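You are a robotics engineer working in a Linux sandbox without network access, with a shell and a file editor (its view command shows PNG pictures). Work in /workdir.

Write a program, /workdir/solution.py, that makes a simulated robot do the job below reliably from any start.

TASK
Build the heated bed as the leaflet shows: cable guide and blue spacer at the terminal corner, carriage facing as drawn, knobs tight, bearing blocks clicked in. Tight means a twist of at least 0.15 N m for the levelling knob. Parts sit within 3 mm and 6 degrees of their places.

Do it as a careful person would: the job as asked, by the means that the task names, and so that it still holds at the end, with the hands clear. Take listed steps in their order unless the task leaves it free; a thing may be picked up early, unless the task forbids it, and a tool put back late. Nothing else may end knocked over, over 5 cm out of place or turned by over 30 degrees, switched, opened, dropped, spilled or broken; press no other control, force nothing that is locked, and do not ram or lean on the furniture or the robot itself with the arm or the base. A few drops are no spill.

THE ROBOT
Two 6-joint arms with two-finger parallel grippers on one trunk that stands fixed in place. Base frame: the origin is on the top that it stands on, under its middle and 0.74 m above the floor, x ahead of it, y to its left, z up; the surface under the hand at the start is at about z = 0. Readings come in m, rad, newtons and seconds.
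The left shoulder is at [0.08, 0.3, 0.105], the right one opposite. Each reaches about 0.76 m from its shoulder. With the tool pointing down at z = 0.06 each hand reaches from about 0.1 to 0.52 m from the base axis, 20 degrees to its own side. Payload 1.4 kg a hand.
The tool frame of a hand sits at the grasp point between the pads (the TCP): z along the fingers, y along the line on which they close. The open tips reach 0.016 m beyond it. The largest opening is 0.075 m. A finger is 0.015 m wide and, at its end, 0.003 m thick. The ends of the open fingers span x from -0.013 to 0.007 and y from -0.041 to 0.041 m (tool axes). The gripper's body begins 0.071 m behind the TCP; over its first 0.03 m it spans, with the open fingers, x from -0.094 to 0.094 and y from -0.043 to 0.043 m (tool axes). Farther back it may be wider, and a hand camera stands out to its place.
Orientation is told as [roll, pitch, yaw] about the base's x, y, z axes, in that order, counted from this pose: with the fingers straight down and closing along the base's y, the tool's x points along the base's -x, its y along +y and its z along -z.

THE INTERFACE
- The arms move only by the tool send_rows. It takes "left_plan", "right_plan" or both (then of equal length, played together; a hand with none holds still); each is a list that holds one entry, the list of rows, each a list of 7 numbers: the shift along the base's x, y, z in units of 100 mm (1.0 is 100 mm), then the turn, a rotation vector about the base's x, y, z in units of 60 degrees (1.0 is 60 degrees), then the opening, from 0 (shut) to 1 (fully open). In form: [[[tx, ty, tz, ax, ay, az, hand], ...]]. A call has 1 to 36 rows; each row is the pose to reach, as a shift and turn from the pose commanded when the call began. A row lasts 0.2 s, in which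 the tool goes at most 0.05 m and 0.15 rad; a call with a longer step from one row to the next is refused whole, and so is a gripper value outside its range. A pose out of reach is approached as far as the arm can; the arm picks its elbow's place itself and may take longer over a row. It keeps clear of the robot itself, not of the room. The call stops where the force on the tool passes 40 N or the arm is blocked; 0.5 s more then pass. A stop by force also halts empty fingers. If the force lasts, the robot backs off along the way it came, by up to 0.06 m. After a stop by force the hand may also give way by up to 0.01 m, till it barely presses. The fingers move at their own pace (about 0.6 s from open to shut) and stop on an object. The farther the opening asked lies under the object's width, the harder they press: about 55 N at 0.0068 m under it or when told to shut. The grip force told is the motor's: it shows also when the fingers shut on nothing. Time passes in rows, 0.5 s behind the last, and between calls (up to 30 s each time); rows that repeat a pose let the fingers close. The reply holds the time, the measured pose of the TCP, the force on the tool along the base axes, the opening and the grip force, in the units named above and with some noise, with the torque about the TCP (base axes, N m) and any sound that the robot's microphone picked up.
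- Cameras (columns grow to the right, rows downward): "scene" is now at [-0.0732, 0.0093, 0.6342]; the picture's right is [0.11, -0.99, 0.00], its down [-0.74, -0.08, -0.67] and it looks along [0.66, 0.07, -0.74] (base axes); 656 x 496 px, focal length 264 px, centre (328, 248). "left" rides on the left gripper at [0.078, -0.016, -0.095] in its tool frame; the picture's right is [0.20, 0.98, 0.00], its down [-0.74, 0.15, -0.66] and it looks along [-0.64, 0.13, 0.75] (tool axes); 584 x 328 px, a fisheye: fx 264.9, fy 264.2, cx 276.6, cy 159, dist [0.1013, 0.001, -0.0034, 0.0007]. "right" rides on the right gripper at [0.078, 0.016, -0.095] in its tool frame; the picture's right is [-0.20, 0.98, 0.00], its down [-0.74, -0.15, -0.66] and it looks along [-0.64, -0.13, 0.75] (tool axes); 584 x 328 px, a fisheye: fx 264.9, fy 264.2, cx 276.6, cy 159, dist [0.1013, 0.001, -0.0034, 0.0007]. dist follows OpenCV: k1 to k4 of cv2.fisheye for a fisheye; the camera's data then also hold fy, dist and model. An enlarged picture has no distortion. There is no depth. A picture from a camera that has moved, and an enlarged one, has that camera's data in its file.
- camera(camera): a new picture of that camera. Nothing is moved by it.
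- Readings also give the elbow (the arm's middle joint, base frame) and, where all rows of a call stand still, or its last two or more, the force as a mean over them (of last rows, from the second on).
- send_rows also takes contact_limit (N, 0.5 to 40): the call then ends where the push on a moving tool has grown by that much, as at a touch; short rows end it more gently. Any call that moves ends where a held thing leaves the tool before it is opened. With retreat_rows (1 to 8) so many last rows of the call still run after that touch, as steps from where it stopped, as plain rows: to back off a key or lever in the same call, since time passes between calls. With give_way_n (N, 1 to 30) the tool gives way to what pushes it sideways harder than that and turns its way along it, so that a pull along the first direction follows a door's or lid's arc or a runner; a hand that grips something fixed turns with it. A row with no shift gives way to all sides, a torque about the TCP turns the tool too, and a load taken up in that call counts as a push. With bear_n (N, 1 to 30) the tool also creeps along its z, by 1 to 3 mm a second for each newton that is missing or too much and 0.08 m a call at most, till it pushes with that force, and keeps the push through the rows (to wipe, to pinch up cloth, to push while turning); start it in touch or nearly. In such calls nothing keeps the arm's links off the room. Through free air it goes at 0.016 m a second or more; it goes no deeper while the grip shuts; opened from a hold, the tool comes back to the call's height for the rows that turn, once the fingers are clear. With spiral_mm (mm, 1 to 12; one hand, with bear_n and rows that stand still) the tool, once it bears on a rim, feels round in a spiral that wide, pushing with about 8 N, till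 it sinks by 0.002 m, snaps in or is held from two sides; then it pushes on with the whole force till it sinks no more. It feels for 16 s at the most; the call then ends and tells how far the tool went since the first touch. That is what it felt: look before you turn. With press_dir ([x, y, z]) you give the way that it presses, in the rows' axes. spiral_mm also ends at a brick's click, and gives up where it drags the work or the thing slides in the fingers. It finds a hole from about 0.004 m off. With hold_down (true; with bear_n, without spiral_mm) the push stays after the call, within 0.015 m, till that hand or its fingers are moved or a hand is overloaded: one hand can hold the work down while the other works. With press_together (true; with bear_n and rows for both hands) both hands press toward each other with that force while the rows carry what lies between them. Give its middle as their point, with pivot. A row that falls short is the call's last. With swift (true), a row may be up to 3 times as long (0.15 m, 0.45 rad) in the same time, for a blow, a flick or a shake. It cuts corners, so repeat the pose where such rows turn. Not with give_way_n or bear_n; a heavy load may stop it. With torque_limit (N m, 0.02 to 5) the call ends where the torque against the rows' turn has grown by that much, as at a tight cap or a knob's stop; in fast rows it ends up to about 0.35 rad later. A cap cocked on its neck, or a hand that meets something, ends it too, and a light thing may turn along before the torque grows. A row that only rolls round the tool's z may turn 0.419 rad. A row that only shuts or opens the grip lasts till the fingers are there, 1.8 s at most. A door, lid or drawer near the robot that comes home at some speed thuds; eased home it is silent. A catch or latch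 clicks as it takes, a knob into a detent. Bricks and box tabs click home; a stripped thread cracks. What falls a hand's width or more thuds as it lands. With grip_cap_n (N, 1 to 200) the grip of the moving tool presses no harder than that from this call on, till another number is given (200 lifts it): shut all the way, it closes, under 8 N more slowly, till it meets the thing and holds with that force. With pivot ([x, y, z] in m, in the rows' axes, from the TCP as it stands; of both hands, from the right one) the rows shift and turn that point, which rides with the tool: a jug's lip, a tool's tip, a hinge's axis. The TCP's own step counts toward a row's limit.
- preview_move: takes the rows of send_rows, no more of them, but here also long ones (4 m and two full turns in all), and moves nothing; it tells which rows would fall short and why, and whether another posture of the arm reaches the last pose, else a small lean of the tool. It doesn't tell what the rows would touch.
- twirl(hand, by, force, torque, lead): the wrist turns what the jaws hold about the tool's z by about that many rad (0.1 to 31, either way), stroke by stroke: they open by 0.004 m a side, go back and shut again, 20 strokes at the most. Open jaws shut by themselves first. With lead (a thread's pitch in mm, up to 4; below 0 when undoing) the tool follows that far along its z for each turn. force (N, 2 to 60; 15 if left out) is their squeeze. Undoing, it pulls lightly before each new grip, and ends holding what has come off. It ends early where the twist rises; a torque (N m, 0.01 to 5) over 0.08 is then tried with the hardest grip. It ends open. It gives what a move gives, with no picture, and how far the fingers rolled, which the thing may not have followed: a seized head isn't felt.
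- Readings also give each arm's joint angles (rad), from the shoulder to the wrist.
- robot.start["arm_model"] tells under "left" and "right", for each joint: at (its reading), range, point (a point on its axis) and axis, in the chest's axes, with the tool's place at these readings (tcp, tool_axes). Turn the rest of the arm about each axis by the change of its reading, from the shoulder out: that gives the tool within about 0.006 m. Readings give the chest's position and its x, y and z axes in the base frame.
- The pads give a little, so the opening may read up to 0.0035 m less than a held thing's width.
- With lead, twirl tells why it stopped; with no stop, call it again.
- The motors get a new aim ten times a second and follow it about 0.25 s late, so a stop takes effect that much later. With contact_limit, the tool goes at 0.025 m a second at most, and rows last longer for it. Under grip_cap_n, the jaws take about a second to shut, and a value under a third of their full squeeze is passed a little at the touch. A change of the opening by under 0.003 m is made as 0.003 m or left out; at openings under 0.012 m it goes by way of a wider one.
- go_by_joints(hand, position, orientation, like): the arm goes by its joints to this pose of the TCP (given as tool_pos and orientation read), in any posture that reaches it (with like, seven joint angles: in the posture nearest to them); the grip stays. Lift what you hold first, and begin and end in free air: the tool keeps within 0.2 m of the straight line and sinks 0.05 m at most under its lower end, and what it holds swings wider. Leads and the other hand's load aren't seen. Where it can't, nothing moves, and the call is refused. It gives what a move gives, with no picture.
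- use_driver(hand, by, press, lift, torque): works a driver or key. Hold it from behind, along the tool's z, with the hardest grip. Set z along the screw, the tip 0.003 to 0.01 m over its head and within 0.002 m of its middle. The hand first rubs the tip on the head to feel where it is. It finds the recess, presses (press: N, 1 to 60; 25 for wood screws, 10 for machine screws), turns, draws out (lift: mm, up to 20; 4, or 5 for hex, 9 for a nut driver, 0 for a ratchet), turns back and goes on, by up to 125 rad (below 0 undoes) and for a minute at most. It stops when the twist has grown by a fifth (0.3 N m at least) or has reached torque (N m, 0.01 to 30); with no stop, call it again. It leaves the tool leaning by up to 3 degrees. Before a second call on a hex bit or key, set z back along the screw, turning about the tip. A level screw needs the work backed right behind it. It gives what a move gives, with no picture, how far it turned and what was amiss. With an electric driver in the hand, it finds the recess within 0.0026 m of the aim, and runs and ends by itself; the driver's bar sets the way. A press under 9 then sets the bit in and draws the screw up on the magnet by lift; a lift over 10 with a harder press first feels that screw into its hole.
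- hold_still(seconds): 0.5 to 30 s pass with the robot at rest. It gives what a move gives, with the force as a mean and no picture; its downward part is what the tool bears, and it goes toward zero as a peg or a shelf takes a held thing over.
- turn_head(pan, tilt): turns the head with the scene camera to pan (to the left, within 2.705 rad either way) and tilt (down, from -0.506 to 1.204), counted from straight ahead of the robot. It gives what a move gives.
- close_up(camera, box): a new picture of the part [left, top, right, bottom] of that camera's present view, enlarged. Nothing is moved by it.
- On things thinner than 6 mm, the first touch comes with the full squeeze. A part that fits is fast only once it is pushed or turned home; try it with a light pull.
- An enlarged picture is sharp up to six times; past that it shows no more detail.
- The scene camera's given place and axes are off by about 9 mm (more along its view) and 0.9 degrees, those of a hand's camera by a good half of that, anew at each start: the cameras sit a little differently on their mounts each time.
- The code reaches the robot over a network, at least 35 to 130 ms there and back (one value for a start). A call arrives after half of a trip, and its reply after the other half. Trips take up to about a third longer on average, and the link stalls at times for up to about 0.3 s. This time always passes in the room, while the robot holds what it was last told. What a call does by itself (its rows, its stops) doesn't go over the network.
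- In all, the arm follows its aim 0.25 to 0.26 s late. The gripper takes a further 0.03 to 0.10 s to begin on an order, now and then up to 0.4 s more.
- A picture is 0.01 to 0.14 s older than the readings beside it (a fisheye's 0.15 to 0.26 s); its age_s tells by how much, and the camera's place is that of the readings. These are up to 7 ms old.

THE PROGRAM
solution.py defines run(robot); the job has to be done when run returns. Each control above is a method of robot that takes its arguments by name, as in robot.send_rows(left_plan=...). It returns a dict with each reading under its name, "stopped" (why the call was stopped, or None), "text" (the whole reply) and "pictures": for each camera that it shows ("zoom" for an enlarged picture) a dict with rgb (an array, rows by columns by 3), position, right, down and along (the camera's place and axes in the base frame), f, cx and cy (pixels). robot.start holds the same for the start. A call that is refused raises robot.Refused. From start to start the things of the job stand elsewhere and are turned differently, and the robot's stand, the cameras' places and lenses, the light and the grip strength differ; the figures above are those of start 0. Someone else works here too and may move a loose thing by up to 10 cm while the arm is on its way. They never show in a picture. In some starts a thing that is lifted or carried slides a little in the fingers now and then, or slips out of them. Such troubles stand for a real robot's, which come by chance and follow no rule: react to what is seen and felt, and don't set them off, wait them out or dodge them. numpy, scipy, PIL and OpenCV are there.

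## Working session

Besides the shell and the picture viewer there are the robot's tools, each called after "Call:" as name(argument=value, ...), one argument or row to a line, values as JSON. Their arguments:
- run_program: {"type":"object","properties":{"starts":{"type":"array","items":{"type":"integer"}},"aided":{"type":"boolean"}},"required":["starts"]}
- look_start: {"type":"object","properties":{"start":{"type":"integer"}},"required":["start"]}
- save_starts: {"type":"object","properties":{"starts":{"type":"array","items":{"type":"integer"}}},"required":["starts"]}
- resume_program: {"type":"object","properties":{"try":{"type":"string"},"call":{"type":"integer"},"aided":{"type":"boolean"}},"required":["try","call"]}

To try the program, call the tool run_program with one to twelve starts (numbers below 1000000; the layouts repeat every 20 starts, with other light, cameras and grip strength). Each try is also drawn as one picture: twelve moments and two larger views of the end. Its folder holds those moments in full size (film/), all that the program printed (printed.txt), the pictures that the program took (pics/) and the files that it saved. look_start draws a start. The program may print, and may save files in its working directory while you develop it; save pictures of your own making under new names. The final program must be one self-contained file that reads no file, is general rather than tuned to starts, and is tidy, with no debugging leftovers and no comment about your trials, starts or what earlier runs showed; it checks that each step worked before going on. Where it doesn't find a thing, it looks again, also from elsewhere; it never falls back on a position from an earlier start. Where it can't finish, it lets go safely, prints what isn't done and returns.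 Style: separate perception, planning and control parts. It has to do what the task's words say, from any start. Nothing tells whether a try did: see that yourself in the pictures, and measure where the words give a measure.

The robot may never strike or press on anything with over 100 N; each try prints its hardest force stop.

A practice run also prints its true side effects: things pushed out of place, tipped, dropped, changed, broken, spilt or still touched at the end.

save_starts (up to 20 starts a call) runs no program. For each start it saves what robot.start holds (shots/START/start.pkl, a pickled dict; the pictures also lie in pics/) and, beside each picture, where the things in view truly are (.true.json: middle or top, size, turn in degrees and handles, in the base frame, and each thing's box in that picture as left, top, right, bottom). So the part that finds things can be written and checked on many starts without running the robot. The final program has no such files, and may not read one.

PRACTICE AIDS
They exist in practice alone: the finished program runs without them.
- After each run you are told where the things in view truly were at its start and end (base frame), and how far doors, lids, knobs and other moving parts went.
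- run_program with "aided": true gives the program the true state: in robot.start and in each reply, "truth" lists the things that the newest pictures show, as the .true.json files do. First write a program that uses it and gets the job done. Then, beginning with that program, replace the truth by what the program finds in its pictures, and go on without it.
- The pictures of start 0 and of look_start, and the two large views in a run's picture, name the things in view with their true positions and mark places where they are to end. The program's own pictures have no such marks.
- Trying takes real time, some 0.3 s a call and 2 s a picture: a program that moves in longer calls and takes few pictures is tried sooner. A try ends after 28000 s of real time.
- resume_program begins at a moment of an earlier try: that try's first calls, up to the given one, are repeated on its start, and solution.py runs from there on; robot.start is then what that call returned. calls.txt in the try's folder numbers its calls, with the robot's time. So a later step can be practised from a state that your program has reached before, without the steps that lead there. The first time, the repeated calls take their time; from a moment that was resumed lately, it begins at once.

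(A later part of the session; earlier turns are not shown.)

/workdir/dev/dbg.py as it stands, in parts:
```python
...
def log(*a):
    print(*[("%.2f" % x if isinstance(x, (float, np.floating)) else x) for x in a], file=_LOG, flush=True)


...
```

```bash
cd /workdir; awk '/CHECKPOINT trouble 697/{f=1} f' runs/059_start289/log.txt | cut -c1-200 | head -130
```

```text
CHECKPOINT trouble 697 calls 697 time 572.30 real 620
   .698 t573.6 l n1 lag[-0.  -0.6  0.1 -0.2  0.1  0.1] at[439.6 149.4  72.7] y39.4 F[-0.5 -0.2 -1. ] w45.6/0 Tz0.02   
   .699 t574.5 l n1 lag[-0.1 -0.6  0.1 -0.2  0.1  0. ] at[439.5 149.4  72.8] y39.4 F[-0.6 -0.8 -1.2] w51.7/0 Tz0.00   
  parts d235 []
   .702 t579.7 l n19 lag[ 0.1  0.2 -0.5  0.7 -0.5 -0.6] at[444.1 153.2  87.4] y-110.1 F[ 0.7  0.4 -0.4] w47.6/0 Tz0.05   
   .703 t580.6 l n2 lag[-0.3 -1.   0.5 -0.7 -0.5 -0.5] at[442.7 154.   73. ] y-110.2 F[ 3.  -3.   0.8] w47.6/0 Tz0.02   
  fit heated bed ['d236'] [373.2 54.0 0.0 | -80.2 0.0] -> [374.3 52.6 -0.1 | -80.1 0.2] 0.99 180 [0.27 0.29 0.34]
  fit heated bed ['d237', 'd238'] [374.3 52.6 -0.1 | -80.1 0.2] -> [374.4 52.8 0.1 | -80.1 0.3] 0.94 391 [0.07 0.06 0.09]
  fit knob ['d239'] [443.4 151.1 27.8 | -80.1 0.3] -> [441.4 149.2 32.0 | -80.6 4.3] 0.30 57 [0.15 0.1  0.2 ]
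  fit knob ['d240'] [443.4 151.1 27.8 | -70.1 0.3] -> [441.3 149.0 31.8 | -80.4 4.2] 0.30 56 [0.14 0.09 0.19]
  fit knob ['d241'] [443.4 151.1 27.8 | -60.1 0.3] -> [442.0 150.3 33.1 | -52.4 4.0] 0.26 52 [0.16 0.27 0.32]
  fit knob ['d242'] [443.4 151.1 26.5 | -80.1 0.3] -> [441.4 149.1 33.6 | -79.5 12.3] 0.85 164 [0.11 0.07 0.09]
  fit knob ['d243'] [443.4 151.1 26.5 | -65.1 0.3] -> [441.0 147.9 31.7 | -53.7 12.1] 0.41 71 [0.11 0.16 0.16]
  fit knob ['d244'] [443.4 151.1 30.5 | -80.1 0.3] -> [441.4 149.1 33.6 | -79.6 12.3] 0.85 164 [0.11 0.06 0.09]
  fit knob ['d245'] [443.4 151.1 30.5 | -65.1 0.3] -> [441.4 149.1 33.6 | -50.1 12.3] 0.85 163 [0.07 0.11 0.09]
  fit knob ['d246'] [443.3 151.1 34.6 | -80.1 0.3] -> [441.4 149.1 33.6 | -79.5 12.3] 0.85 163 [0.11 0.06 0.09]
  fit knob ['d247'] [443.3 151.1 34.6 | -65.1 0.3] -> [441.4 149.1 33.6 | -50.1 12.3] 0.86 164 [0.06 0.11 0.08]
  seat knob 1 [ 1.62 -2.23  8.04 11.29  4.57 29.75] 0.86
   .707 t583.5 l n5 lag[ 0.  -1.2  0.7 -0.8  0.3  0.3] at[438.5 147.6  70.3] y-81.0 F[ 4.8 -1.4  0.6] w47.6/0 Tz-0.06   
   .708 t584.2 l n1 lag[-0.4  0.2  0.8 -0.9 -0.4  0.1] at[437.7 146.7  63. ] y-80.8 F[-1.6  1.6  0.8] w47.6/0 Tz-0.02   
   .709 t585.0 l n1 lag[-0.3  0.5  0.9 -1.3  0.2 -0.5] at[438.1 149.1  58.3] y-80.6 F[-0.3 -0.5  1.7] w47.6/0 Tz0.03   
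   .710 t585.7 l n1 lag[ 0.2  0.5  0.5 -0.7 -0.3 -0.3] at[438.9 147.9  54.6] y-80.9 F[ 4.2 -2.1  1.9] w47.6/0 Tz0.04   
  fit knob ['d248'] [441.4 149.1 33.6 | -79.6 12.3] -> [441.2 148.4 33.1 | -80.0 11.7] 0.90 249 [0.07 0.02 0.06]
   .713 t587.1 l n1 lag[ 0.2  0.5  0.5 -0.7 -0.3 -0.3] at[438.9 147.7  54.2] y-81.0 F[1.2 0.  3.6] w38.6/27 Tz-0.03 {'grip_cap_n': 25}  
   .714 t587.8 l n1 lag[ 0.1 -1.2 -1.2  0.6 -0.3 -0.2] at[436.3 149.   63.1] y-81.0 F[-1.2  0.7 -3.9] w38.6/26 Tz0.04   
   .715 t588.6 l n1 lag[ 0.1 -1.3 -0.3  0.2 -0.3 -0.3] at[439.6 147.1  68.8] y-81.0 F[-0.5  1.  -2. ] w38.6/26 Tz0.00   
   .716 t590.1 l n4 lag[-0.2  0.6 -0.4  0.4 -0.5 -0.3] at[445.9 153.8  85.3] y-109.8 F[ 4.7 -3.   1.4] w38.6/27 Tz-0.03   
   .717 t591.0 l n2 lag[ 0.1  0.5  0.2 -0.6  0.   0.4] at[444.8 154.6  67.9] y-110.0 F[ 3.4 -0.2  1.4] w38.6/27 Tz-0.03   
  fit knob ['d249'] [446.5 151.3 46.7 | -110.2 0.5] -> [445.5 152.2 45.2 | -110.0 0.4] 0.95 191 [0.09 0.03 0.08]
  in tool [0.7 -0.0 21.2 | -179.7 171.6] -> [1.4 -1.3 22.6 | 180.0 171.6] [-0.52 -1.27 -1.49 -0.59 -0.01  0.27]
  fit heated bed ['d250'] [374.4 52.8 0.0 | -80.1 0.0] -> [373.3 52.4 -0.8 | -80.4 0.2] 0.99 173 [0.24 0.26 0.3 ]
  fit heated bed ['d251', 'd252'] [373.3 52.4 -0.8 | -80.4 0.2] -> [373.8 52.7 -0.6 | -80.3 0.2] 0.90 367 [0.09 0.07 0.1 ]
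   .721 t592.4 l n2 lag[ 0.  -1.3  0.2 -0.7 -0.6 -0.4] at[443.9 152.3  59. ] y-110.3 F[ 4.9 -2.8 -0.7] w38.6/27 Tz0.03   
  fit knob ['d253'] [444.7 149.6 36.3 | -110.3 0.2] -> [444.8 149.9 36.6 | -110.3 0.5] 0.96 213 [0.09 0.03 0.07]
  in tool [1.4 -1.3 22.6 | 180.0 171.6] -> [1.7 -1.3 22.3 | 180.0 171.3] [-0.31 -0.02  0.25  0.07  0.25  0.  ]
  fit heated bed ['d254'] [373.8 52.7 0.0 | -80.3 0.0] -> [374.4 52.3 0.3 | -80.1 0.3] 0.99 171 [0.23 0.26 0.28]
  fit heated bed ['d255', 'd256'] [374.4 52.3 0.3 | -80.1 0.3] -> [374.5 52.5 0.5 | -80.1 0.3] 0.92 347 [0.09 0.08 0.11]
   .725 t593.6 l n1 lag[-0.4 -0.8  0.  -0.3 -0.4 -0.3] at[443.9 151.4  61.5] y-110.4 F[ 6.3 -2.5  1.8] w38.6/27 Tz0.05   
   .726 t594.3 l n1 lag[-0.2  0.8 -0.5  0.3 -0.4  0.3] at[445.8 152.3  62.6] y-110.0 F[-4.5  2.4 -1.4] w38.6/26 Tz-0.02   
   .727 t595.1 l n1 lag[ 0.2  0.6  0.3 -0.6  0.3  0.2] at[445.5 153.   60.1] y-110.0 F[1.6 0.8 2.4] w38.6/27 Tz-0.03   
   .728 t595.8 l n1 lag[ 0.  -0.9  0.1  0.3 -0.5  0. ] at[443.  152.3  59.2] y-110.0 F[-3.4  0.9 -1.8] w38.6/26 Tz-0.03   
   .729 t596.5 l n1 lag[-0.3  0.2 -0.6 -0.4 -0.5 -0.6] at[445.  151.6  58.6] y-109.9 F[-7.   1.  -2.9] w38.6/27 Tz0.08   
   .730 t597.4 l n1 lag[-0.4 -0.9  0.2 -0.3 -0.5 -0.6] at[444.9 151.7  59. ] y-110.0 F[-0.1  0.1 -1.2] w38.6/26 Tz0.02   
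  centred [ -0.18   0.51 -10.84]
   .731 t598.1 l n1 lag[-0.2  0.3 -0.1 -0.2 -0.4 -0.2] at[445.4 152.5  56. ] y-110.3 F[ 1.3 -0.8  1.4] w38.6/27 Tz0.06   
   .732 t598.9 l n1 lag[ 0.2  0.5  0.2 -0.4  0.3  0.2] at[446.  152.7  55.4] y-110.0 F[ 5.  -1.7  3.1] w38.6/27 Tz-0.12   
   .733 t599.6 l n1 lag[ 0.3  0.5  0.3  0.6 -0.4  0.3] at[445.9 152.3  55. ] y-110.0 F[ 2.1 -0.1  2.9] w38.6/27 Tz0.01   
   .734 t600.4 l n1 lag[ 0.3  0.6  0.5  0.5 -0.4  0.3] at[445.9 152.3  55.1] y-110.0 F[ 4.2 -0.9  4.1] w38.6/26 Tz-0.03   
   .735 t601.1 l n1 lag[ 0.3  0.7  0.4  0.6 -0.5  0.3] at[445.3 152.1  54.8] y-110.0 F[-1.   1.8  3.4] w38.6/27 Tz-0.06   
   .736 t601.8 l n1 lag[ 0.3  0.7  0.6 -0.5 -0.5  0.2] at[445.5 151.9  54.7] y-110.1 F[-1.2  0.6  1.7] w38.6/27 Tz-0.05   
   .737 t602.6 l n1 lag[ 0.4  0.9  0.6 -0.4 -0.5  0.2] at[445.5 151.9  54.8] y-110.1 F[2.1 0.5 3.2] w38.6/26 Tz-0.02   
   .738 t603.3 l n1 lag[ 0.3  0.9  0.7  0.5 -0.7  0.1] at[445.7 151.3  54.9] y-110.1 F[ 3.5 -0.6  4.8] w38.6/26 Tz-0.01   
   .739 t604.1 l n1 lag[-0.3  1.2  0.4  0.7 -0.7 -0.4] at[444.5 152.1  54.4] y-110.1 F[-4.2  1.7  2.7] w38.6/27 Tz0.00   
   .740 t604.8 l n1 lag[-0.3  1.2  0.6 -0.5 -0.8 -0.5] at[445.3 151.8  54.3] y-110.1 F[-2.1  0.7  3.4] w38.6/27 Tz0.02   
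   .741 t605.6 l n1 lag[-0.3  1.2 -0.3  0.2 -0.9 -0.6] at[445.8 151.5  54.6] y-110.1 F[-5.2  1.7  0.2] w38.6/26 Tz0.00   
   .742 t606.3 l n1 lag[-0.2  1.3  0.3 -0.7 -0.7 -0.4] at[445.9 152.4  54.5] y-110.0 F[-2.1 -0.8  4.4] w38.6/26 Tz0.07   
   .743 t607.0 l n1 lag[-0.2  1.5  0.2 -0.6 -0.7 -0.5] at[445.9 152.4  54.6] y-110.0 F[ 0.4 -0.6  4.6] w38.6/26 Tz0.02   
   .744 t607.8 l n1 lag[-0.3  1.7  0.2 -0.6 -0.8 -0.5] at[445.9 152.5  54.6] y-110.0 F[ 3.1 -2.6  6.9] w38.6/26 Tz0.04   
  down [-1.12 -0.29 -6.45  0.02  0.25 -0.06]
   .745 t608.5 l n1 lag[-0.3 -0.3 -0.  -0.3 -0.2 -0.1] at[446.4 152.2  55.4] y-110.0 F[-0.3  0.4  0.8] w38.6/26 Tz0.03   
   .746 t609.8 l n1 lag[-0.2 -0.3 -0.4 -0.  -0.1 -0.1] at[445.3 152.7  53.9] y-110.0 F[ 2.7 -2.   0.6] w45.6/0 Tz0.00   
   .747 t610.5 l n1 lag[-0.2 -0.8 -1.4  1.3 -0.2 -0. ] at[445.6 152.4  71.3] y-110.0 F[ 0.9 -1.1 -3. ] w45.6/0 Tz0.01   
  fit heated bed ['d257'] [374.5 52.5 0.0 | -80.1 0.0] -> [373.7 52.7 0.4 | -80.1 0.2] 0.99 182 [0.25 0.28 0.31]
  fit heated bed ['d258', 'd259'] [373.7 52.7 0.4 | -80.1 0.2] -> [374.0 52.9 0.6 | -80.1 0.3] 0.98 409 [0.07 0.06 0.09]
  fit knob ['d260'] [443.0 151.2 28.3 | -80.1 0.3] -> [443.0 151.2 28.3 | -80.1 0.3] 0.00 0 [1. 1. 2.]
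  fit knob ['d261'] [443.0 151.2 28.3 | -70.1 0.3] -> [443.0 151.2 28.3 | -70.1 0.3] 0.00 0 [1. 1. 2.]
  fit knob ['d262'] [443.0 151.2 28.3 | -60.1 0.3] -> [443.0 151.2 28.3 | -60.1 0.3] 0.00 0 [1. 1. 2.]
  fit knob ['d263'] [443.0 151.2 27.0 | -80.1 0.3] -> [443.0 151.2 27.0 | -80.1 0.3] 0.00 0 [3. 3. 4.]
  fit knob ['d264'] [443.0 151.2 27.0 | -65.1 0.3] -> [443.0 151.2 27.0 | -65.1 0.3] 0.00 0 [3. 3. 4.]
  fit knob ['d265'] [443.0 151.2 31.0 | -80.1 0.3] -> [443.0 151.2 31.0 | -80.1 0.3] 0.00 0 [3. 3. 4.]
  fit knob ['d266'] [443.0 151.2 31.0 | -65.1 0.3] -> [443.0 151.2 31.0 | -65.1 0.3] 0.00 0 [3. 3. 4.]
  fit knob ['d267'] [443.0 151.2 35.1 | -80.1 0.3] -> [443.0 151.2 35.1 | -80.1 0.3] 0.00 0 [3. 3. 4.]
  fit knob ['d268'] [443.0 151.2 35.1 | -65.1 0.3] -> [443.0 151.2 35.1 | -65.1 0.3] 0.00 0 [3. 3. 4.]
  seat knob 1 [-0.    0.    2.25 -0.   -0.    0.  ] 0.00
TROUBLE install the knob 1 is not seen in its place 
CHECKPOINT trouble 750 calls 750 time 610.50 real 668
   .751 t612.1 l n1 lag[-0.1 -0.  -1.   0.4 -0.3 -0. ] at[445.6 152.3  71.7] y-110.0 F[-7.2  2.9 -3.1] w45.6/0 Tz-0.03   
   .752 t613.0 l n1 lag[-0.   0.1 -1.2  0.6 -0.2  0. ] at[445.6 152.4  72. ] y-110.0 F[ 0.   1.1 -0.7] w51.7/0 Tz0.04   
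  parts d269 [('kn', '[478.6 143.7 0.0 | 0.0 0.0]'), ('kn', '[302.8 -379.8 0.0 | 0.0 0.0]')]
   .755 t618.4 l n19 lag[ 0.2 -1.   0.2 -0.6  0.6  0.3] at[438.7 147.9  89.3] y39.9 F[ 0.7  0.4 -0.5] w47.6/0 Tz-0.04   
   .756 t619.3 l n2 lag[ 0.1  0.6  0.3 -0.4  0.6  0.1] at[440.1 146.7  75.2] y40.0 F[ 0.9 -0.5  1.7] w47.6/0 Tz-0.03   
  fit heated bed ['d270'] [374.0 52.9 0.0 | -80.1 0.0] -> [373.7 53.7 -0.8 | -80.2 0.3] 0.97 238 [0.13 0.15 0.17]
  fit heated bed ['d271', 'd272'] [373.7 53.7 -0.8 | -80.2 0.3] -> [373.4 53.7 -0.5 | -80.4 0.2] 0.96 362 [0.08 0.08 0.09]
  fit knob ['d273'] [442.9 151.7 26.9 | -80.4 0.2] -> [442.9 151.7 26.9 | -80.4 0.2] 0.00 0 [1. 1. 2.]
  fit knob ['d274'] [442.9 151.7 26.9 | -70.4 0.2] -> [442.9 151.7 26.9 | -70.4 0.2] 0.00 0 [1. 1. 2.]
  fit knob ['d275'] [442.9 151.7 26.9 | -60.4 0.2] -> [442.9 151.7 26.9 | -60.4 0.2] 0.00 0 [1. 1. 2.]
  fit knob ['d276'] [442.9 151.7 25.6 | -80.4 0.2] -> [442.9 151.7 25.6 | -80.4 0.2] 0.00 0 [3. 3. 4.]
  fit knob ['d277'] [442.9 151.7 25.6 | -65.4 0.2] -> [442.9 151.7 25.6 | -65.4 0.2] 0.00 0 [3. 3. 4.]
  fit knob ['d278'] [442.9 151.7 29.6 | -80.4 0.2] -> [444.8 150.8 32.2 | -100.0 2.0] 0.06 14 [2.05 1.57 1.59]
  fit knob ['d279'] [442.9 151.7 29.6 | -65.4 0.2] -> [444.8 150.9 32.4 | -69.9 2.5] 0.07 15 [1.07 2.38 1.59]
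  fit knob ['d280'] [442.9 151.7 33.7 | -80.4 0.2] -> [443.9 150.3 33.2 | -71.9 2.6] 0.06 14 [1.1  2.34 1.6 ]
  fit knob ['d281'] [442.9 151.7 33.7 | -65.4 0.2] -> [443.1 147.3 33.6 | -46.1 11.3] 0.10 19 [0.12 1.81 0.8 ]
  seat knob 1 [-0.    0.    2.25  0.   -0.    0.  ] 0.00
   .760 t624.6 l n18 lag[ 0.2 -0.6  0.6  0.3 -0.3  0.2] at[133.5 506.8 152.7] y69.8 F[2.2 0.2 0.3] w47.6/0 Tz0.10   
  tile d282 []
  tile d283 [('kn', '[487.6 155.2 -0.0 | 15.0 0.0]'), ('kn', '[388.9 -259.2 -0.0 | 15.0 0.0]'), ('be', '[607.3 -142.6 0.0 | 0.0 0.0]'), ('be', '[492.5 -235.1 0.0 | 165.0 0.0]')]
  tile d284 [('kn', '[405.1 -331.9 -0.0 | 0.0 0.0]'), ('kn', '[389.0 -261.5 -0.0 | 15.0 0.0]'), ('kn', '[302.5 -388.0 -0.0 | 15.0 0.0]'), ('be', '[607.1 -142.4 0.0 | 0.0 0.0]'), ('be', '[492.4 -235.0 
  tile d285 []
  tile d286 [('kn', '[302.7 -387.7 -0.0 | 15.0 0.0]')]
  tile d287 []
leg knob 1 left 0 22.00 [487.6 155.2 -0.0 | 15.0 0.0]  [443.0 151.7 25.0 | 39.6 0.0] 0.57 0.47
   .769 t633.2 l n19 lag[ 0.   0.9 -0.6 -0.8  0.7  0.3] at[480.7 150.8  76.9] y14.9 F[-0.2  0.4  0. ] w53.6/0 Tz-0.10   
   .770 t634.1 l n2 lag[-0.3  0.9  0.4 -0.5  0.3 -0.4] at[483.3 152.9  63.2] y15.2 F[-0.6 -0.2  1.6] w53.6/0 Tz0.02   
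  parts d288 [('kn', '[493.6 160.4 -0.0 | 0.0 0.0]')]
  fit knob ['d289'] [493.6 160.4 -0.0 | 0.0 0.0] -> [494.5 162.3 -3.3 | 4.6 0.2] 0.14 26 [0.25 0.11 0.19]
  fit knob ['d290'] [493.6 160.4 -0.0 | 10.0 0.0] -> [494.6 162.3 -3.4 | 4.8 0.2] 0.12 25 [0.25 0.11 0.19]
  fit knob ['d291'] [493.6 160.4 -0.0 | 20.0 0.0] -> [489.5 159.2 3.3 | 14.7 0.1] 0.09 19 [0.28 0.09 0.2 ]
  fit knob ['d292'] [494.5 162.3 -3.3 | 4.6 0.2] -> [489.4 162.3 -0.3 | 4.0 16.7] 0.12 25 [1.03 0.28 0.81]
  fit knob ['d293'] [493.6 160.4 -0.0 | 0.0 0.0] -> [502.1 168.5 -5.4 | 5.7 17.6] 0.13 28 [2.27 0.65 1.8 ]
  fit knob ['d294'] [498.8 160.0 -0.0 | 15.0 0.0] -> [484.2 153.2 10.8 | 26.9 0.3] 0.19 43 [0.13 0.03 0.09]
  fit knob ['d295'] [498.8 160.0 -0.0 | 25.0 0.0] -> [482.7 153.3 11.0 | 32.0 0.5] 0.16 34 [0.12 0.04 0.1 ]
  fit knob ['d296'] [498.8 160.0 -0.0 | 35.0 0.0] -> [487.1 154.1 10.9 | 47.1 0.1] 0.12 25 [0.16 0.09 0.14]
  fit knob ['d297'] [484.2 153.2 10.8 | 26.9 0.3] -> [481.2 152.6 12.2 | 25.7 6.2] 0.17 40 [0.13 0.04 0.11]
  fit knob ['d298'] [498.8 160.0 -0.0 | 15.0 0.0] -> [484.8 153.2 10.7 | 25.4 3.7] 0.18 42 [0.15 0.04 0.11]
TROUBLE install the knob is not seen where it was 
CHECKPOINT trouble 772 calls 772 time 634.10 real 691
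   .773 t636.8 l n1 lag[-0.  -0.2  0.2 -0.3  0.3  0.1] at[483.9 152.8  63.5] y15.2 F[-0.2  0.6 -0.7] w53.6/0 Tz0.00   
   .774 t637.8 l n1 lag[-0.  -0.2  0.3 -0.3  0.3  0.1] at[484.  152.8  63.5] y15.2 F[ 0.   0.1 -0.5] w59.7/0 Tz0.02   
   .775 t638.5 l n1 lag[-0.  -0.9 -0.1 -0.   0.3  0.2] at[483.4 153.   75.6] y15.1 F[-3.6  1.6 -3.7] w59.7/0 Tz0.01   
  parts d299 [('kn', '[493.3 159.8 0.0 | 15.0 0.0]')]
   .778 t643.2 l n19 lag[-0.2 -0.6  0.3  0.6 -0.6 -0.3] at[134.6 507.  148.3] y70.2 F[4.3 5.1 2.6] w59.7/0 Tz0.08   
bed d300 [373.4 52.2 0.0 | -80.2 0.0] 0.96
  tile d301 []
  tile d302 [('kn', '[487.6 155.1 -0.0 | 15.0 0.0]'), ('kn', '[388.9 -259.3 -0.0 | 15.0 0.0]'), ('be', '[607.2 -142.6 0.0 | 0.0 0.0]'), ('be', '[492.5 -235.1 0.0 | 165.0 0.0]')]
  tile d303 []
  tile d304 [('kn', '[405.2 -331.8 -0.0 | 0.0 0.0]'), ('kn', '[389.0 -261.4 -0.0 | 15.0 0.0]'), ('kn', '[302.5 -387.9 -0.0 | 15.0 0.0]'), ('be', '[607.2 -142.6 0.0 | 0.0 0.0]'), ('be', '[492.4 -235.1 
  tile d305 [('kn', '[302.8 -387.9 -0.0 | 15.0 0.0]')]
  tile d306 [('kn', '[405.2 -331.9 -0.0 | 0.0 0.0]'), ('kn', '[389.1 -261.6 -0.0 | 15.0 0.0]'), ('kn', '[302.8 -387.8 -0.0 | 15.0 0.0]'), ('be', '[454.5 -410.7 0.0 | 60.0 0.0]')]
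leg knob 1 left 0 22.00 [487.6 155.1 -0.0 | 15.0 0.0]  [442.6 150.5 25.0 | 39.8 0.0] -0.43 0.47
   .788 t652.2 l n19 lag[ 0.1  1.3 -1.  -0.6  0.7  0.2] at[480.2 152.2  77. ] y15.0 F[-7.8  3.  -1.5] w55.6/0 Tz-0.02   
```

```bash
cd /workdir; cat > dev/t32.py <<'E'
import re,glob,sys,numpy as np
rows=[]
for pat in sys.argv[1:]:
  for f in sorted(glob.glob(f'runs/{pat}*/log.txt')):
    cur=None;down=None;stalls=0;cen=None
    for line in open(f):
        m=re.match(r'CHECKPOINT held (.*) calls',line)
        if m: cur=m[1];stalls=0
        if 'STALL' in line: stalls+=1
        m=re.match(r'\s+down \[(.*)\]',line)
        if m: down=np.array(m[1].split(),float)
        m=re.match(r'\s+seat (knob \d) \[(.*)\] (\S+)',line)
        if m and down is not None and cur and cur.startswith('knob'):
            s=np.array(m[2].split(),float)
            rows.append((f[5:17],m[1],stalls,down[2],np.hypot(*down[:2]),s[2],np.hypot(*s[:2]),np.hypot(*s[3:5]),float(m[3])));down=None
a=np.array([r[2:] for r in rows],float)
print(len(a))
for k,n in enumerate('stalls downz downxy seatz seatxy lean support'.split()): print(n,np.percentile(a[:,k],[0,2,10,25,50,75,90,98,100]).round(2))
for r in rows:
    if r[3]<-6 or r[7]>3 or r[8]<.5: print(r[0],r[1],*['%.2f'%v for v in r[2:]])
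E
python3 dev/t32.py 055 056 058 059; python3 dev/mont.py 3 600 runs/059_start289/d228_* runs/059_start289/d225_* runs/059_start289/d232_* runs/059_start289/d244_* runs/059_start289/d256_* runs/059_start289/d289_*; grep -n "KNOB\b" src/10_models.py; grep -n "def knob" -A22 src/10_models.py
```

```text
176
stalls [0.  0.  0.  0.  0.  0.  1.  2.5 6. ]
downz [-6.8  -6.46 -5.2  -5.09 -4.81 -4.37 -3.88 -1.62  0.34]
downxy [0.07 0.13 0.26 0.44 0.7  1.03 1.41 1.97 2.31]
seatz [0.08 1.4  4.44 4.77 5.29 5.68 6.   6.76 8.03]
seatxy [0.00e+00 1.00e-02 1.10e-01 1.80e-01 3.70e-01 5.90e-01 1.00e+00 2.59e+00
 1.28e+01]
lean [ 0.    0.03  0.29  0.53  0.89  1.19  1.48  5.19 11.26]
support [0.   0.03 0.93 0.94 0.98 0.99 1.   1.   1.  ]
055_start171 knob 1 0.00 0.34 0.81 2.25 0.00 0.00 0.00
055_start186 knob 1 0.00 0.18 2.31 2.25 0.00 0.00 0.00
055_start189 knob 1 0.00 0.34 0.34 3.49 12.80 8.07 0.15
055_start189 knob 1 0.00 -6.80 1.48 1.46 0.94 0.33 0.06
055_start189 knob 1 6.00 -6.56 1.48 6.79 7.09 8.36 0.15
055_start199 knob 1 0.00 -0.60 1.75 2.25 0.00 0.00 0.00
055_start199 knob 1 0.00 -6.44 0.77 0.08 2.80 2.32 0.13
055_start199 knob 1 0.00 -6.24 0.08 5.74 0.63 1.17 1.00
058_start230 knob 2 0.00 -5.17 0.38 1.15 0.89 0.12 0.08
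059_start225 knob 2 0.00 -6.48 0.93 8.03 2.43 11.26 0.98
059_start289 knob 1 0.00 -6.78 0.39 6.73 1.82 10.01 0.93
059_start289 knob 1 0.00 -6.45 1.16 2.25 0.00 0.00 0.00
220:BED, CARRIAGE, KNOB, GUIDE, BLOCK = Bed(), Carriage(), make_knob(), make_guide(), Block()
222:SMALL_SHAPES = (KNOB, BLOCK, GUIDE, TALL_SPACER, SHORT_SPACER)
224:                 Tipped(KNOB, 0, 90), Tipped(KNOB, 10, 90), Tipped(KNOB, 20, 90),
```

View /workdir/pics/m.png

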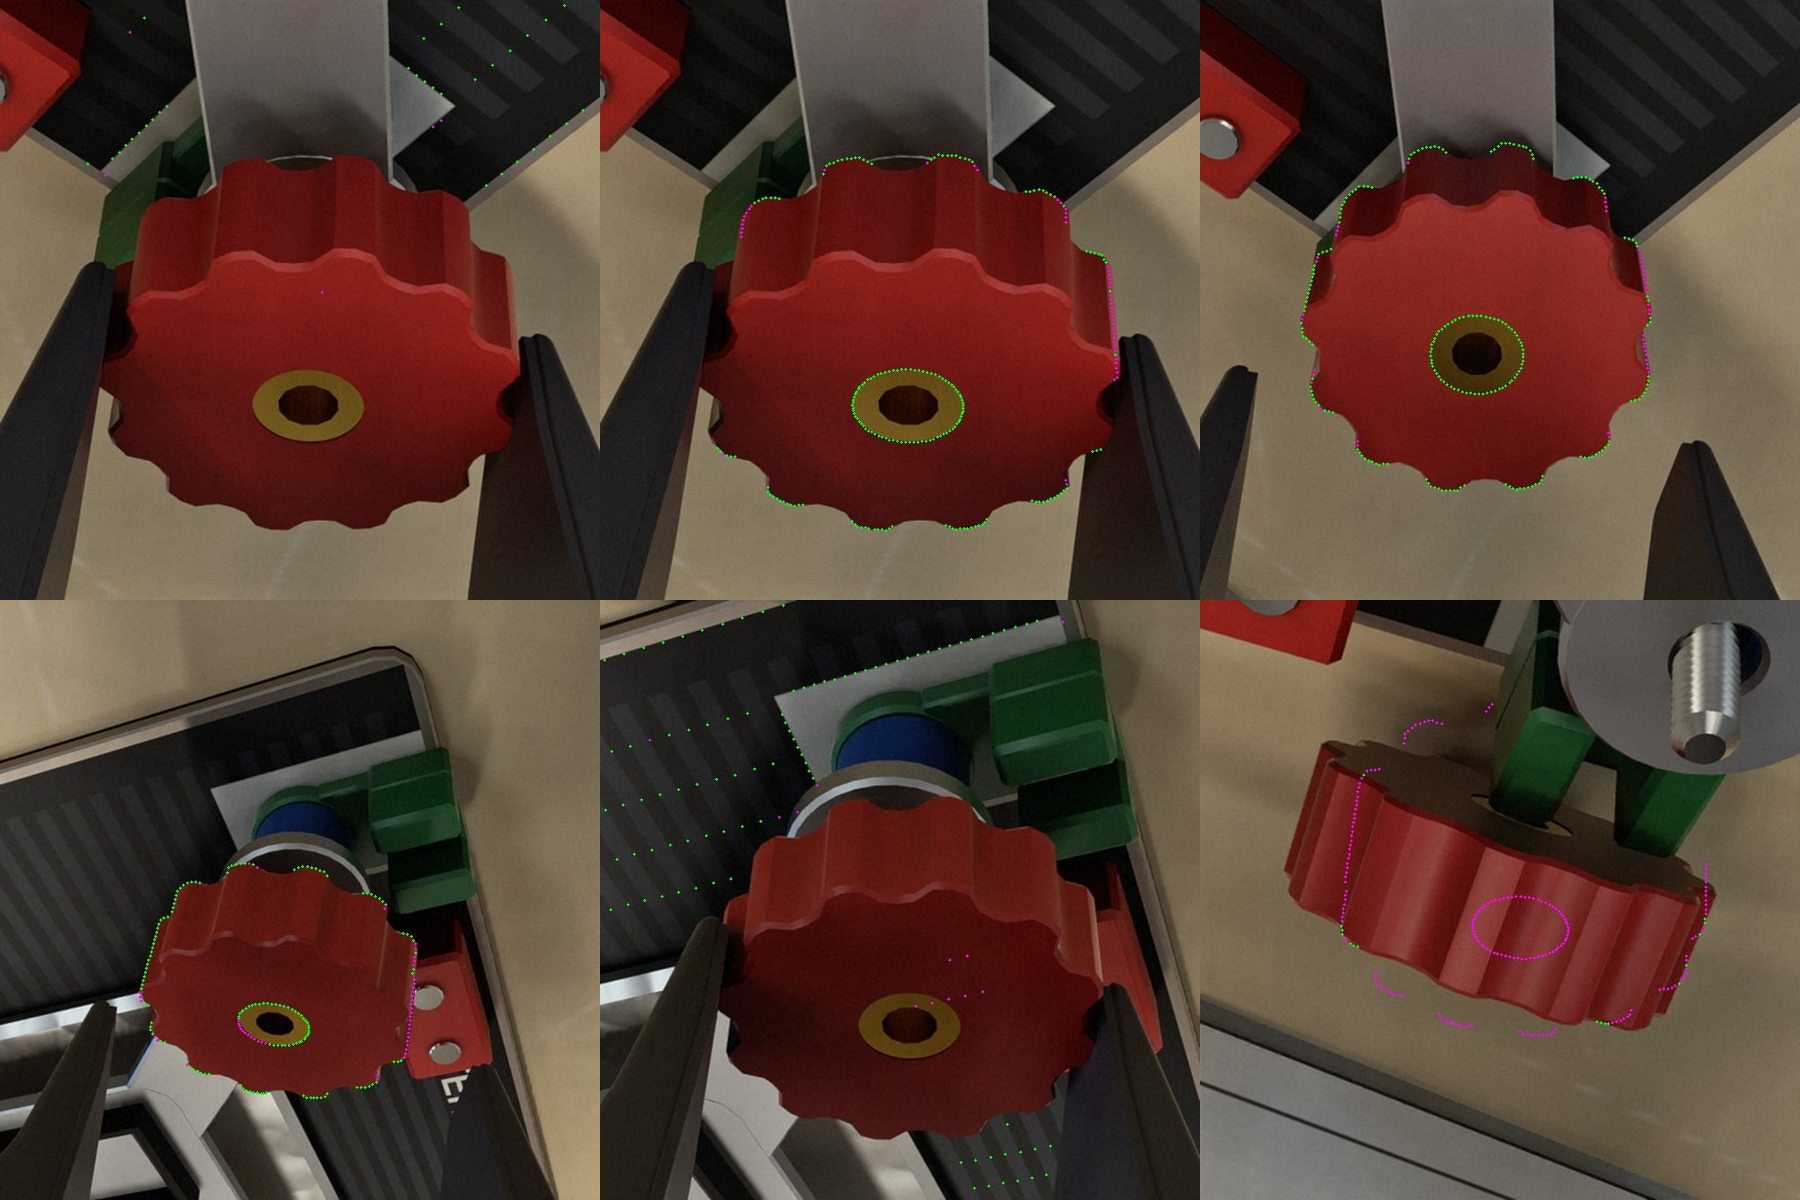

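```bash
cd /workdir; sed -n 1852,1896p runs/059_start269/log.txt | cut -c1-190
```

```text
leg bearing block 3 right 56 50.00 [616.0 -142.6 -0.0 | 0.0 0.0] relay [485.0 -150.0 0.0 | -60.0 0.0] -1.90 -1.60
   .1500 t1601.2 r n16 lag[ 0.4  1.3 -1.1  0.8  0.4  1. ] at[ 610.3 -148.2   81.9] y55.7 F[-9.2 -1.7 -2.3] w49.8/0 Tz0.05   
   .1501 t1602.3 r n2 lag[-0.1  1.1  0.3 -0.5 -0.5  0.3] at[ 613.3 -149.2   68.9] y56.0 F[-6.2 -0.6  1.1] w49.8/0 Tz-0.05   
  parts d588 [('be', '[619.1 -146.4 -0.0 | 0.0 0.0]')]
  fit bearing block ['d589'] [619.1 -146.4 -0.0 | 0.0 0.0] -> [619.9 -146.3 0.5 | 4.7 0.5] 0.88 160 [0.06 0.06 0.04]
  fit bearing block ['d590'] [619.1 -146.4 -0.0 | 30.0 0.0] -> [619.9 -146.3 0.5 | 4.7 0.5] 0.88 160 [0.06 0.06 0.04]
  fit bearing block ['d591'] [619.1 -146.4 -0.0 | 60.0 0.0] -> [618.9 -147.1 -0.8 | 70.2 0.4] 0.34 82 [0.11 0.06 0.08]
  fit bearing block ['d592'] [619.1 -146.4 -0.0 | 90.0 0.0] -> [620.1 -146.1 -1.9 | 74.0 0.4] 0.32 76 [0.12 0.08 0.11]
  fit bearing block ['d593'] [619.1 -146.4 -0.0 | 120.0 0.0] -> [623.3 -139.6 -5.2 | 117.1 0.2] 0.16 33 [0.22 0.43 0.21]
  fit bearing block ['d594'] [619.1 -146.4 -0.0 | 150.0 0.0] -> [619.2 -143.6 0.0 | 162.6 0.1] 0.09 15 [0.14 0.4  0.28]
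   .1504 t1604.0 r n1 lag[-0.1  1.2 -1.2  0.8 -0.3  0.3] at[ 616.3 -154.1   48.4] y60.8 F[-11.5   0.7  -1.8] w49.8/0 Tz-0.06   
   .1505 t1604.8 r n1 lag[ 0.4  1.1 -1.   0.2  0.3  0.7] at[ 620.3 -154.9   49.8] y60.2 F[-10.8  -0.6  -2. ] w49.8/0 Tz-0.01   
   .1506 t1605.6 r n1 lag[ 0.3  1.1 -0.9  0.9 -0.3  0.1] at[ 618.  -151.9   50.2] y60.6 F[3.7 0.9 0.3] w49.8/0 Tz-0.05   
   .1507 t1606.5 r n1 lag[ 0.3  1.1  0.  -0.2  0.6  0.3] at[ 618.  -150.7   43.7] y60.8 F[ 5.3 -0.3  1.1] w49.8/0 Tz0.06   
   .1508 t1607.3 r n1 lag[ 0.2  1.1  0.3 -0.7  0.3  0.8] at[ 617.5 -151.1   37.1] y60.7 F[-0.9 -0.2  1.7] w49.8/0 Tz0.07   
   .1509 t1608.1 r n1 lag[-0.4  1.3  0.  -0.3 -0.6  0.9] at[ 617.9 -151.2   32.9] y60.7 F[0.3 0.8 1.2] w49.8/0 Tz-0.03   
   .1510 t1609.1 r n1 lag[-0.2  0.9  0.   0.5 -0.3  0.9] at[ 616.9 -152.6   27.4] y60.7 F[-10.1  -0.6  -0.7] w49.8/0 Tz0.01   
   .1511 t1610.0 r n1 lag[ 0.2 -0.7  0.1 -0.1  0.3  0.8] at[ 618.9 -153.4   28.7] y60.4 F[7.3 0.7 0.1] w49.8/0 Tz0.01   
   .1512 t1610.8 r n1 lag[ 0.3 -0.8 -0.7  0.8 -0.5  0.1] at[ 618.8 -153.2   28.5] y60.4 F[-0.9 -0.8 -2.4] w49.8/0 Tz-0.02   
   .1513 t1611.6 r n1 lag[ 0.3 -0.9  0.   0.8 -0.2  0.2] at[ 617.6 -151.8   28.4] y60.7 F[6.2 0.1 0.3] w49.8/0 Tz-0.02   
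  fit bearing block ['d595'] [619.9 -146.3 0.5 | 4.7 0.0] -> [620.2 -146.1 1.6 | 4.4 0.9] 0.88 202 [0.08 0.09 0.03]
   .1516 t1614.0 r n1 lag[ 0.2 -0.7 -0.3  0.8 -0.3  0.1] at[ 616.4 -150.8   28.4] y60.8 F[ 1.4  0.  -0.3] w21.0/33 Tz-0.04 {'grip_cap_n': 40}  
   .1517 t1614.8 r n1 lag[ 0.4 -1.4 -0.1  0.1 -0.1  0.4] at[ 616.9 -150.5   45.1] y61.0 F[ 9.   0.9 -0.9] w21.0/32 Tz-0.08   
CHECKPOINT held bearing block 3 calls 1517 time 1614.80 real 1719
   .1518 t1618.9 r n14 lag[-0.   0.4  0.9 -1.3  0.   1. ] at[ 479.5 -151.    51.5] y-3.8 F[0.1 0.4 2.2] w21.0/32 Tz0.01   
   .1519 t1619.9 r n2 lag[-0.   0.1  1.2 -1.6 -0.9  0.9] at[ 479.6 -150.7   36.9] y-3.8 F[ 0.5 -0.2  1.5] w21.0/33 Tz-0.01   
  fit bearing block ['d596'] [485.4 -151.1 10.0 | -60.2 0.7] -> [485.4 -151.1 10.0 | -60.2 0.7] 0.00 0 [1.  1.  0.7]
  fit bearing block ['d597'] [485.4 -151.1 6.0 | -60.2 0.7] -> [485.4 -151.1 6.0 | -60.2 0.7] 0.00 0 [3. 3. 3.]
  fit bearing block ['d598'] [485.4 -151.1 13.0 | -60.2 0.7] -> [483.9 -151.5 9.9 | -54.2 15.4] 0.27 48 [0.36 1.75 0.12]
  fit bearing block ['d599'] [485.4 -151.1 10.0 | -60.2 0.7] -> [483.6 -153.7 10.9 | -53.6 12.8] 0.30 52 [0.44 0.96 0.23]
  fit bearing block ['d600'] [485.4 -151.1 10.0 | -30.2 0.7] -> [485.1 -150.9 11.8 | -30.6 7.2] 0.26 45 [0.55 3.   0.93]
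  fit bearing block ['d601'] [485.4 -151.1 10.0 | -0.2 0.7] -> [487.7 -155.6 11.6 | -4.0 0.2] 0.41 70 [0.51 0.03 0.31]
  fit bearing block ['d602'] [485.4 -151.1 10.0 | 29.8 0.7] -> [486.5 -149.5 12.2 | 24.8 8.4] 0.29 51 [0.52 0.61 0.75]
  fit bearing block ['d603'] [485.4 -151.1 10.0 | 59.8 0.7] -> [484.1 -145.9 10.3 | 56.6 14.4] 0.54 88 [0.12 0.47 0.05]
  fit bearing block ['d604'] [485.4 -151.1 10.0 | 89.8 0.7] -> [497.3 -150.8 10.7 | 87.9 0.8] 0.79 104 [0.19 0.28 0.25]
  in tool [16.8 -0.2 21.7 | -113.6 129.7] -> [9.5 0.5 30.6 | 88.9 130.6] [  5.63  10.47   0.78   1.05  -1.75 148.06]
TROUBLE install a pose is out of the arm's reach 
CHECKPOINT trouble 1521 calls 1521 time 1619.90 real 1725
   .1522 t1621.3 r n1 lag[-0.  -0.2  0.3 -0.3 -0.   0.6] at[ 480.  -150.3   37.1] y-3.8 F[-0.2  0.2 -0.6] w21.0/32 Tz-0.04   
   .1523 t1622.3 r n2 lag[-0.1 -1.1 -0.8  0.9  0.1  0.7] at[ 479.5 -150.3   67. ] y-3.8 F[-0.4 -0.6 -1.9] w21.0/32 Tz0.01   
TROUBLE install a pose is out of the right arm's reach 
CHECKPOINT trouble 1523 calls 1523 time 1622.30 real 1726
   .1524 t1623.8 r n1 lag[-0.1 -0.2  0.  -0.  -0.1  0.4] at[ 479.4 -150.3   67.1] y-3.8 F[ 1.5  1.7 -0.1] w21.0/32 Tz-0.03   
TROUBLE install a pose is out of the right arm's reach 
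CHECKPOINT trouble 1524 calls 1524 time 1623.80 real 1728
```

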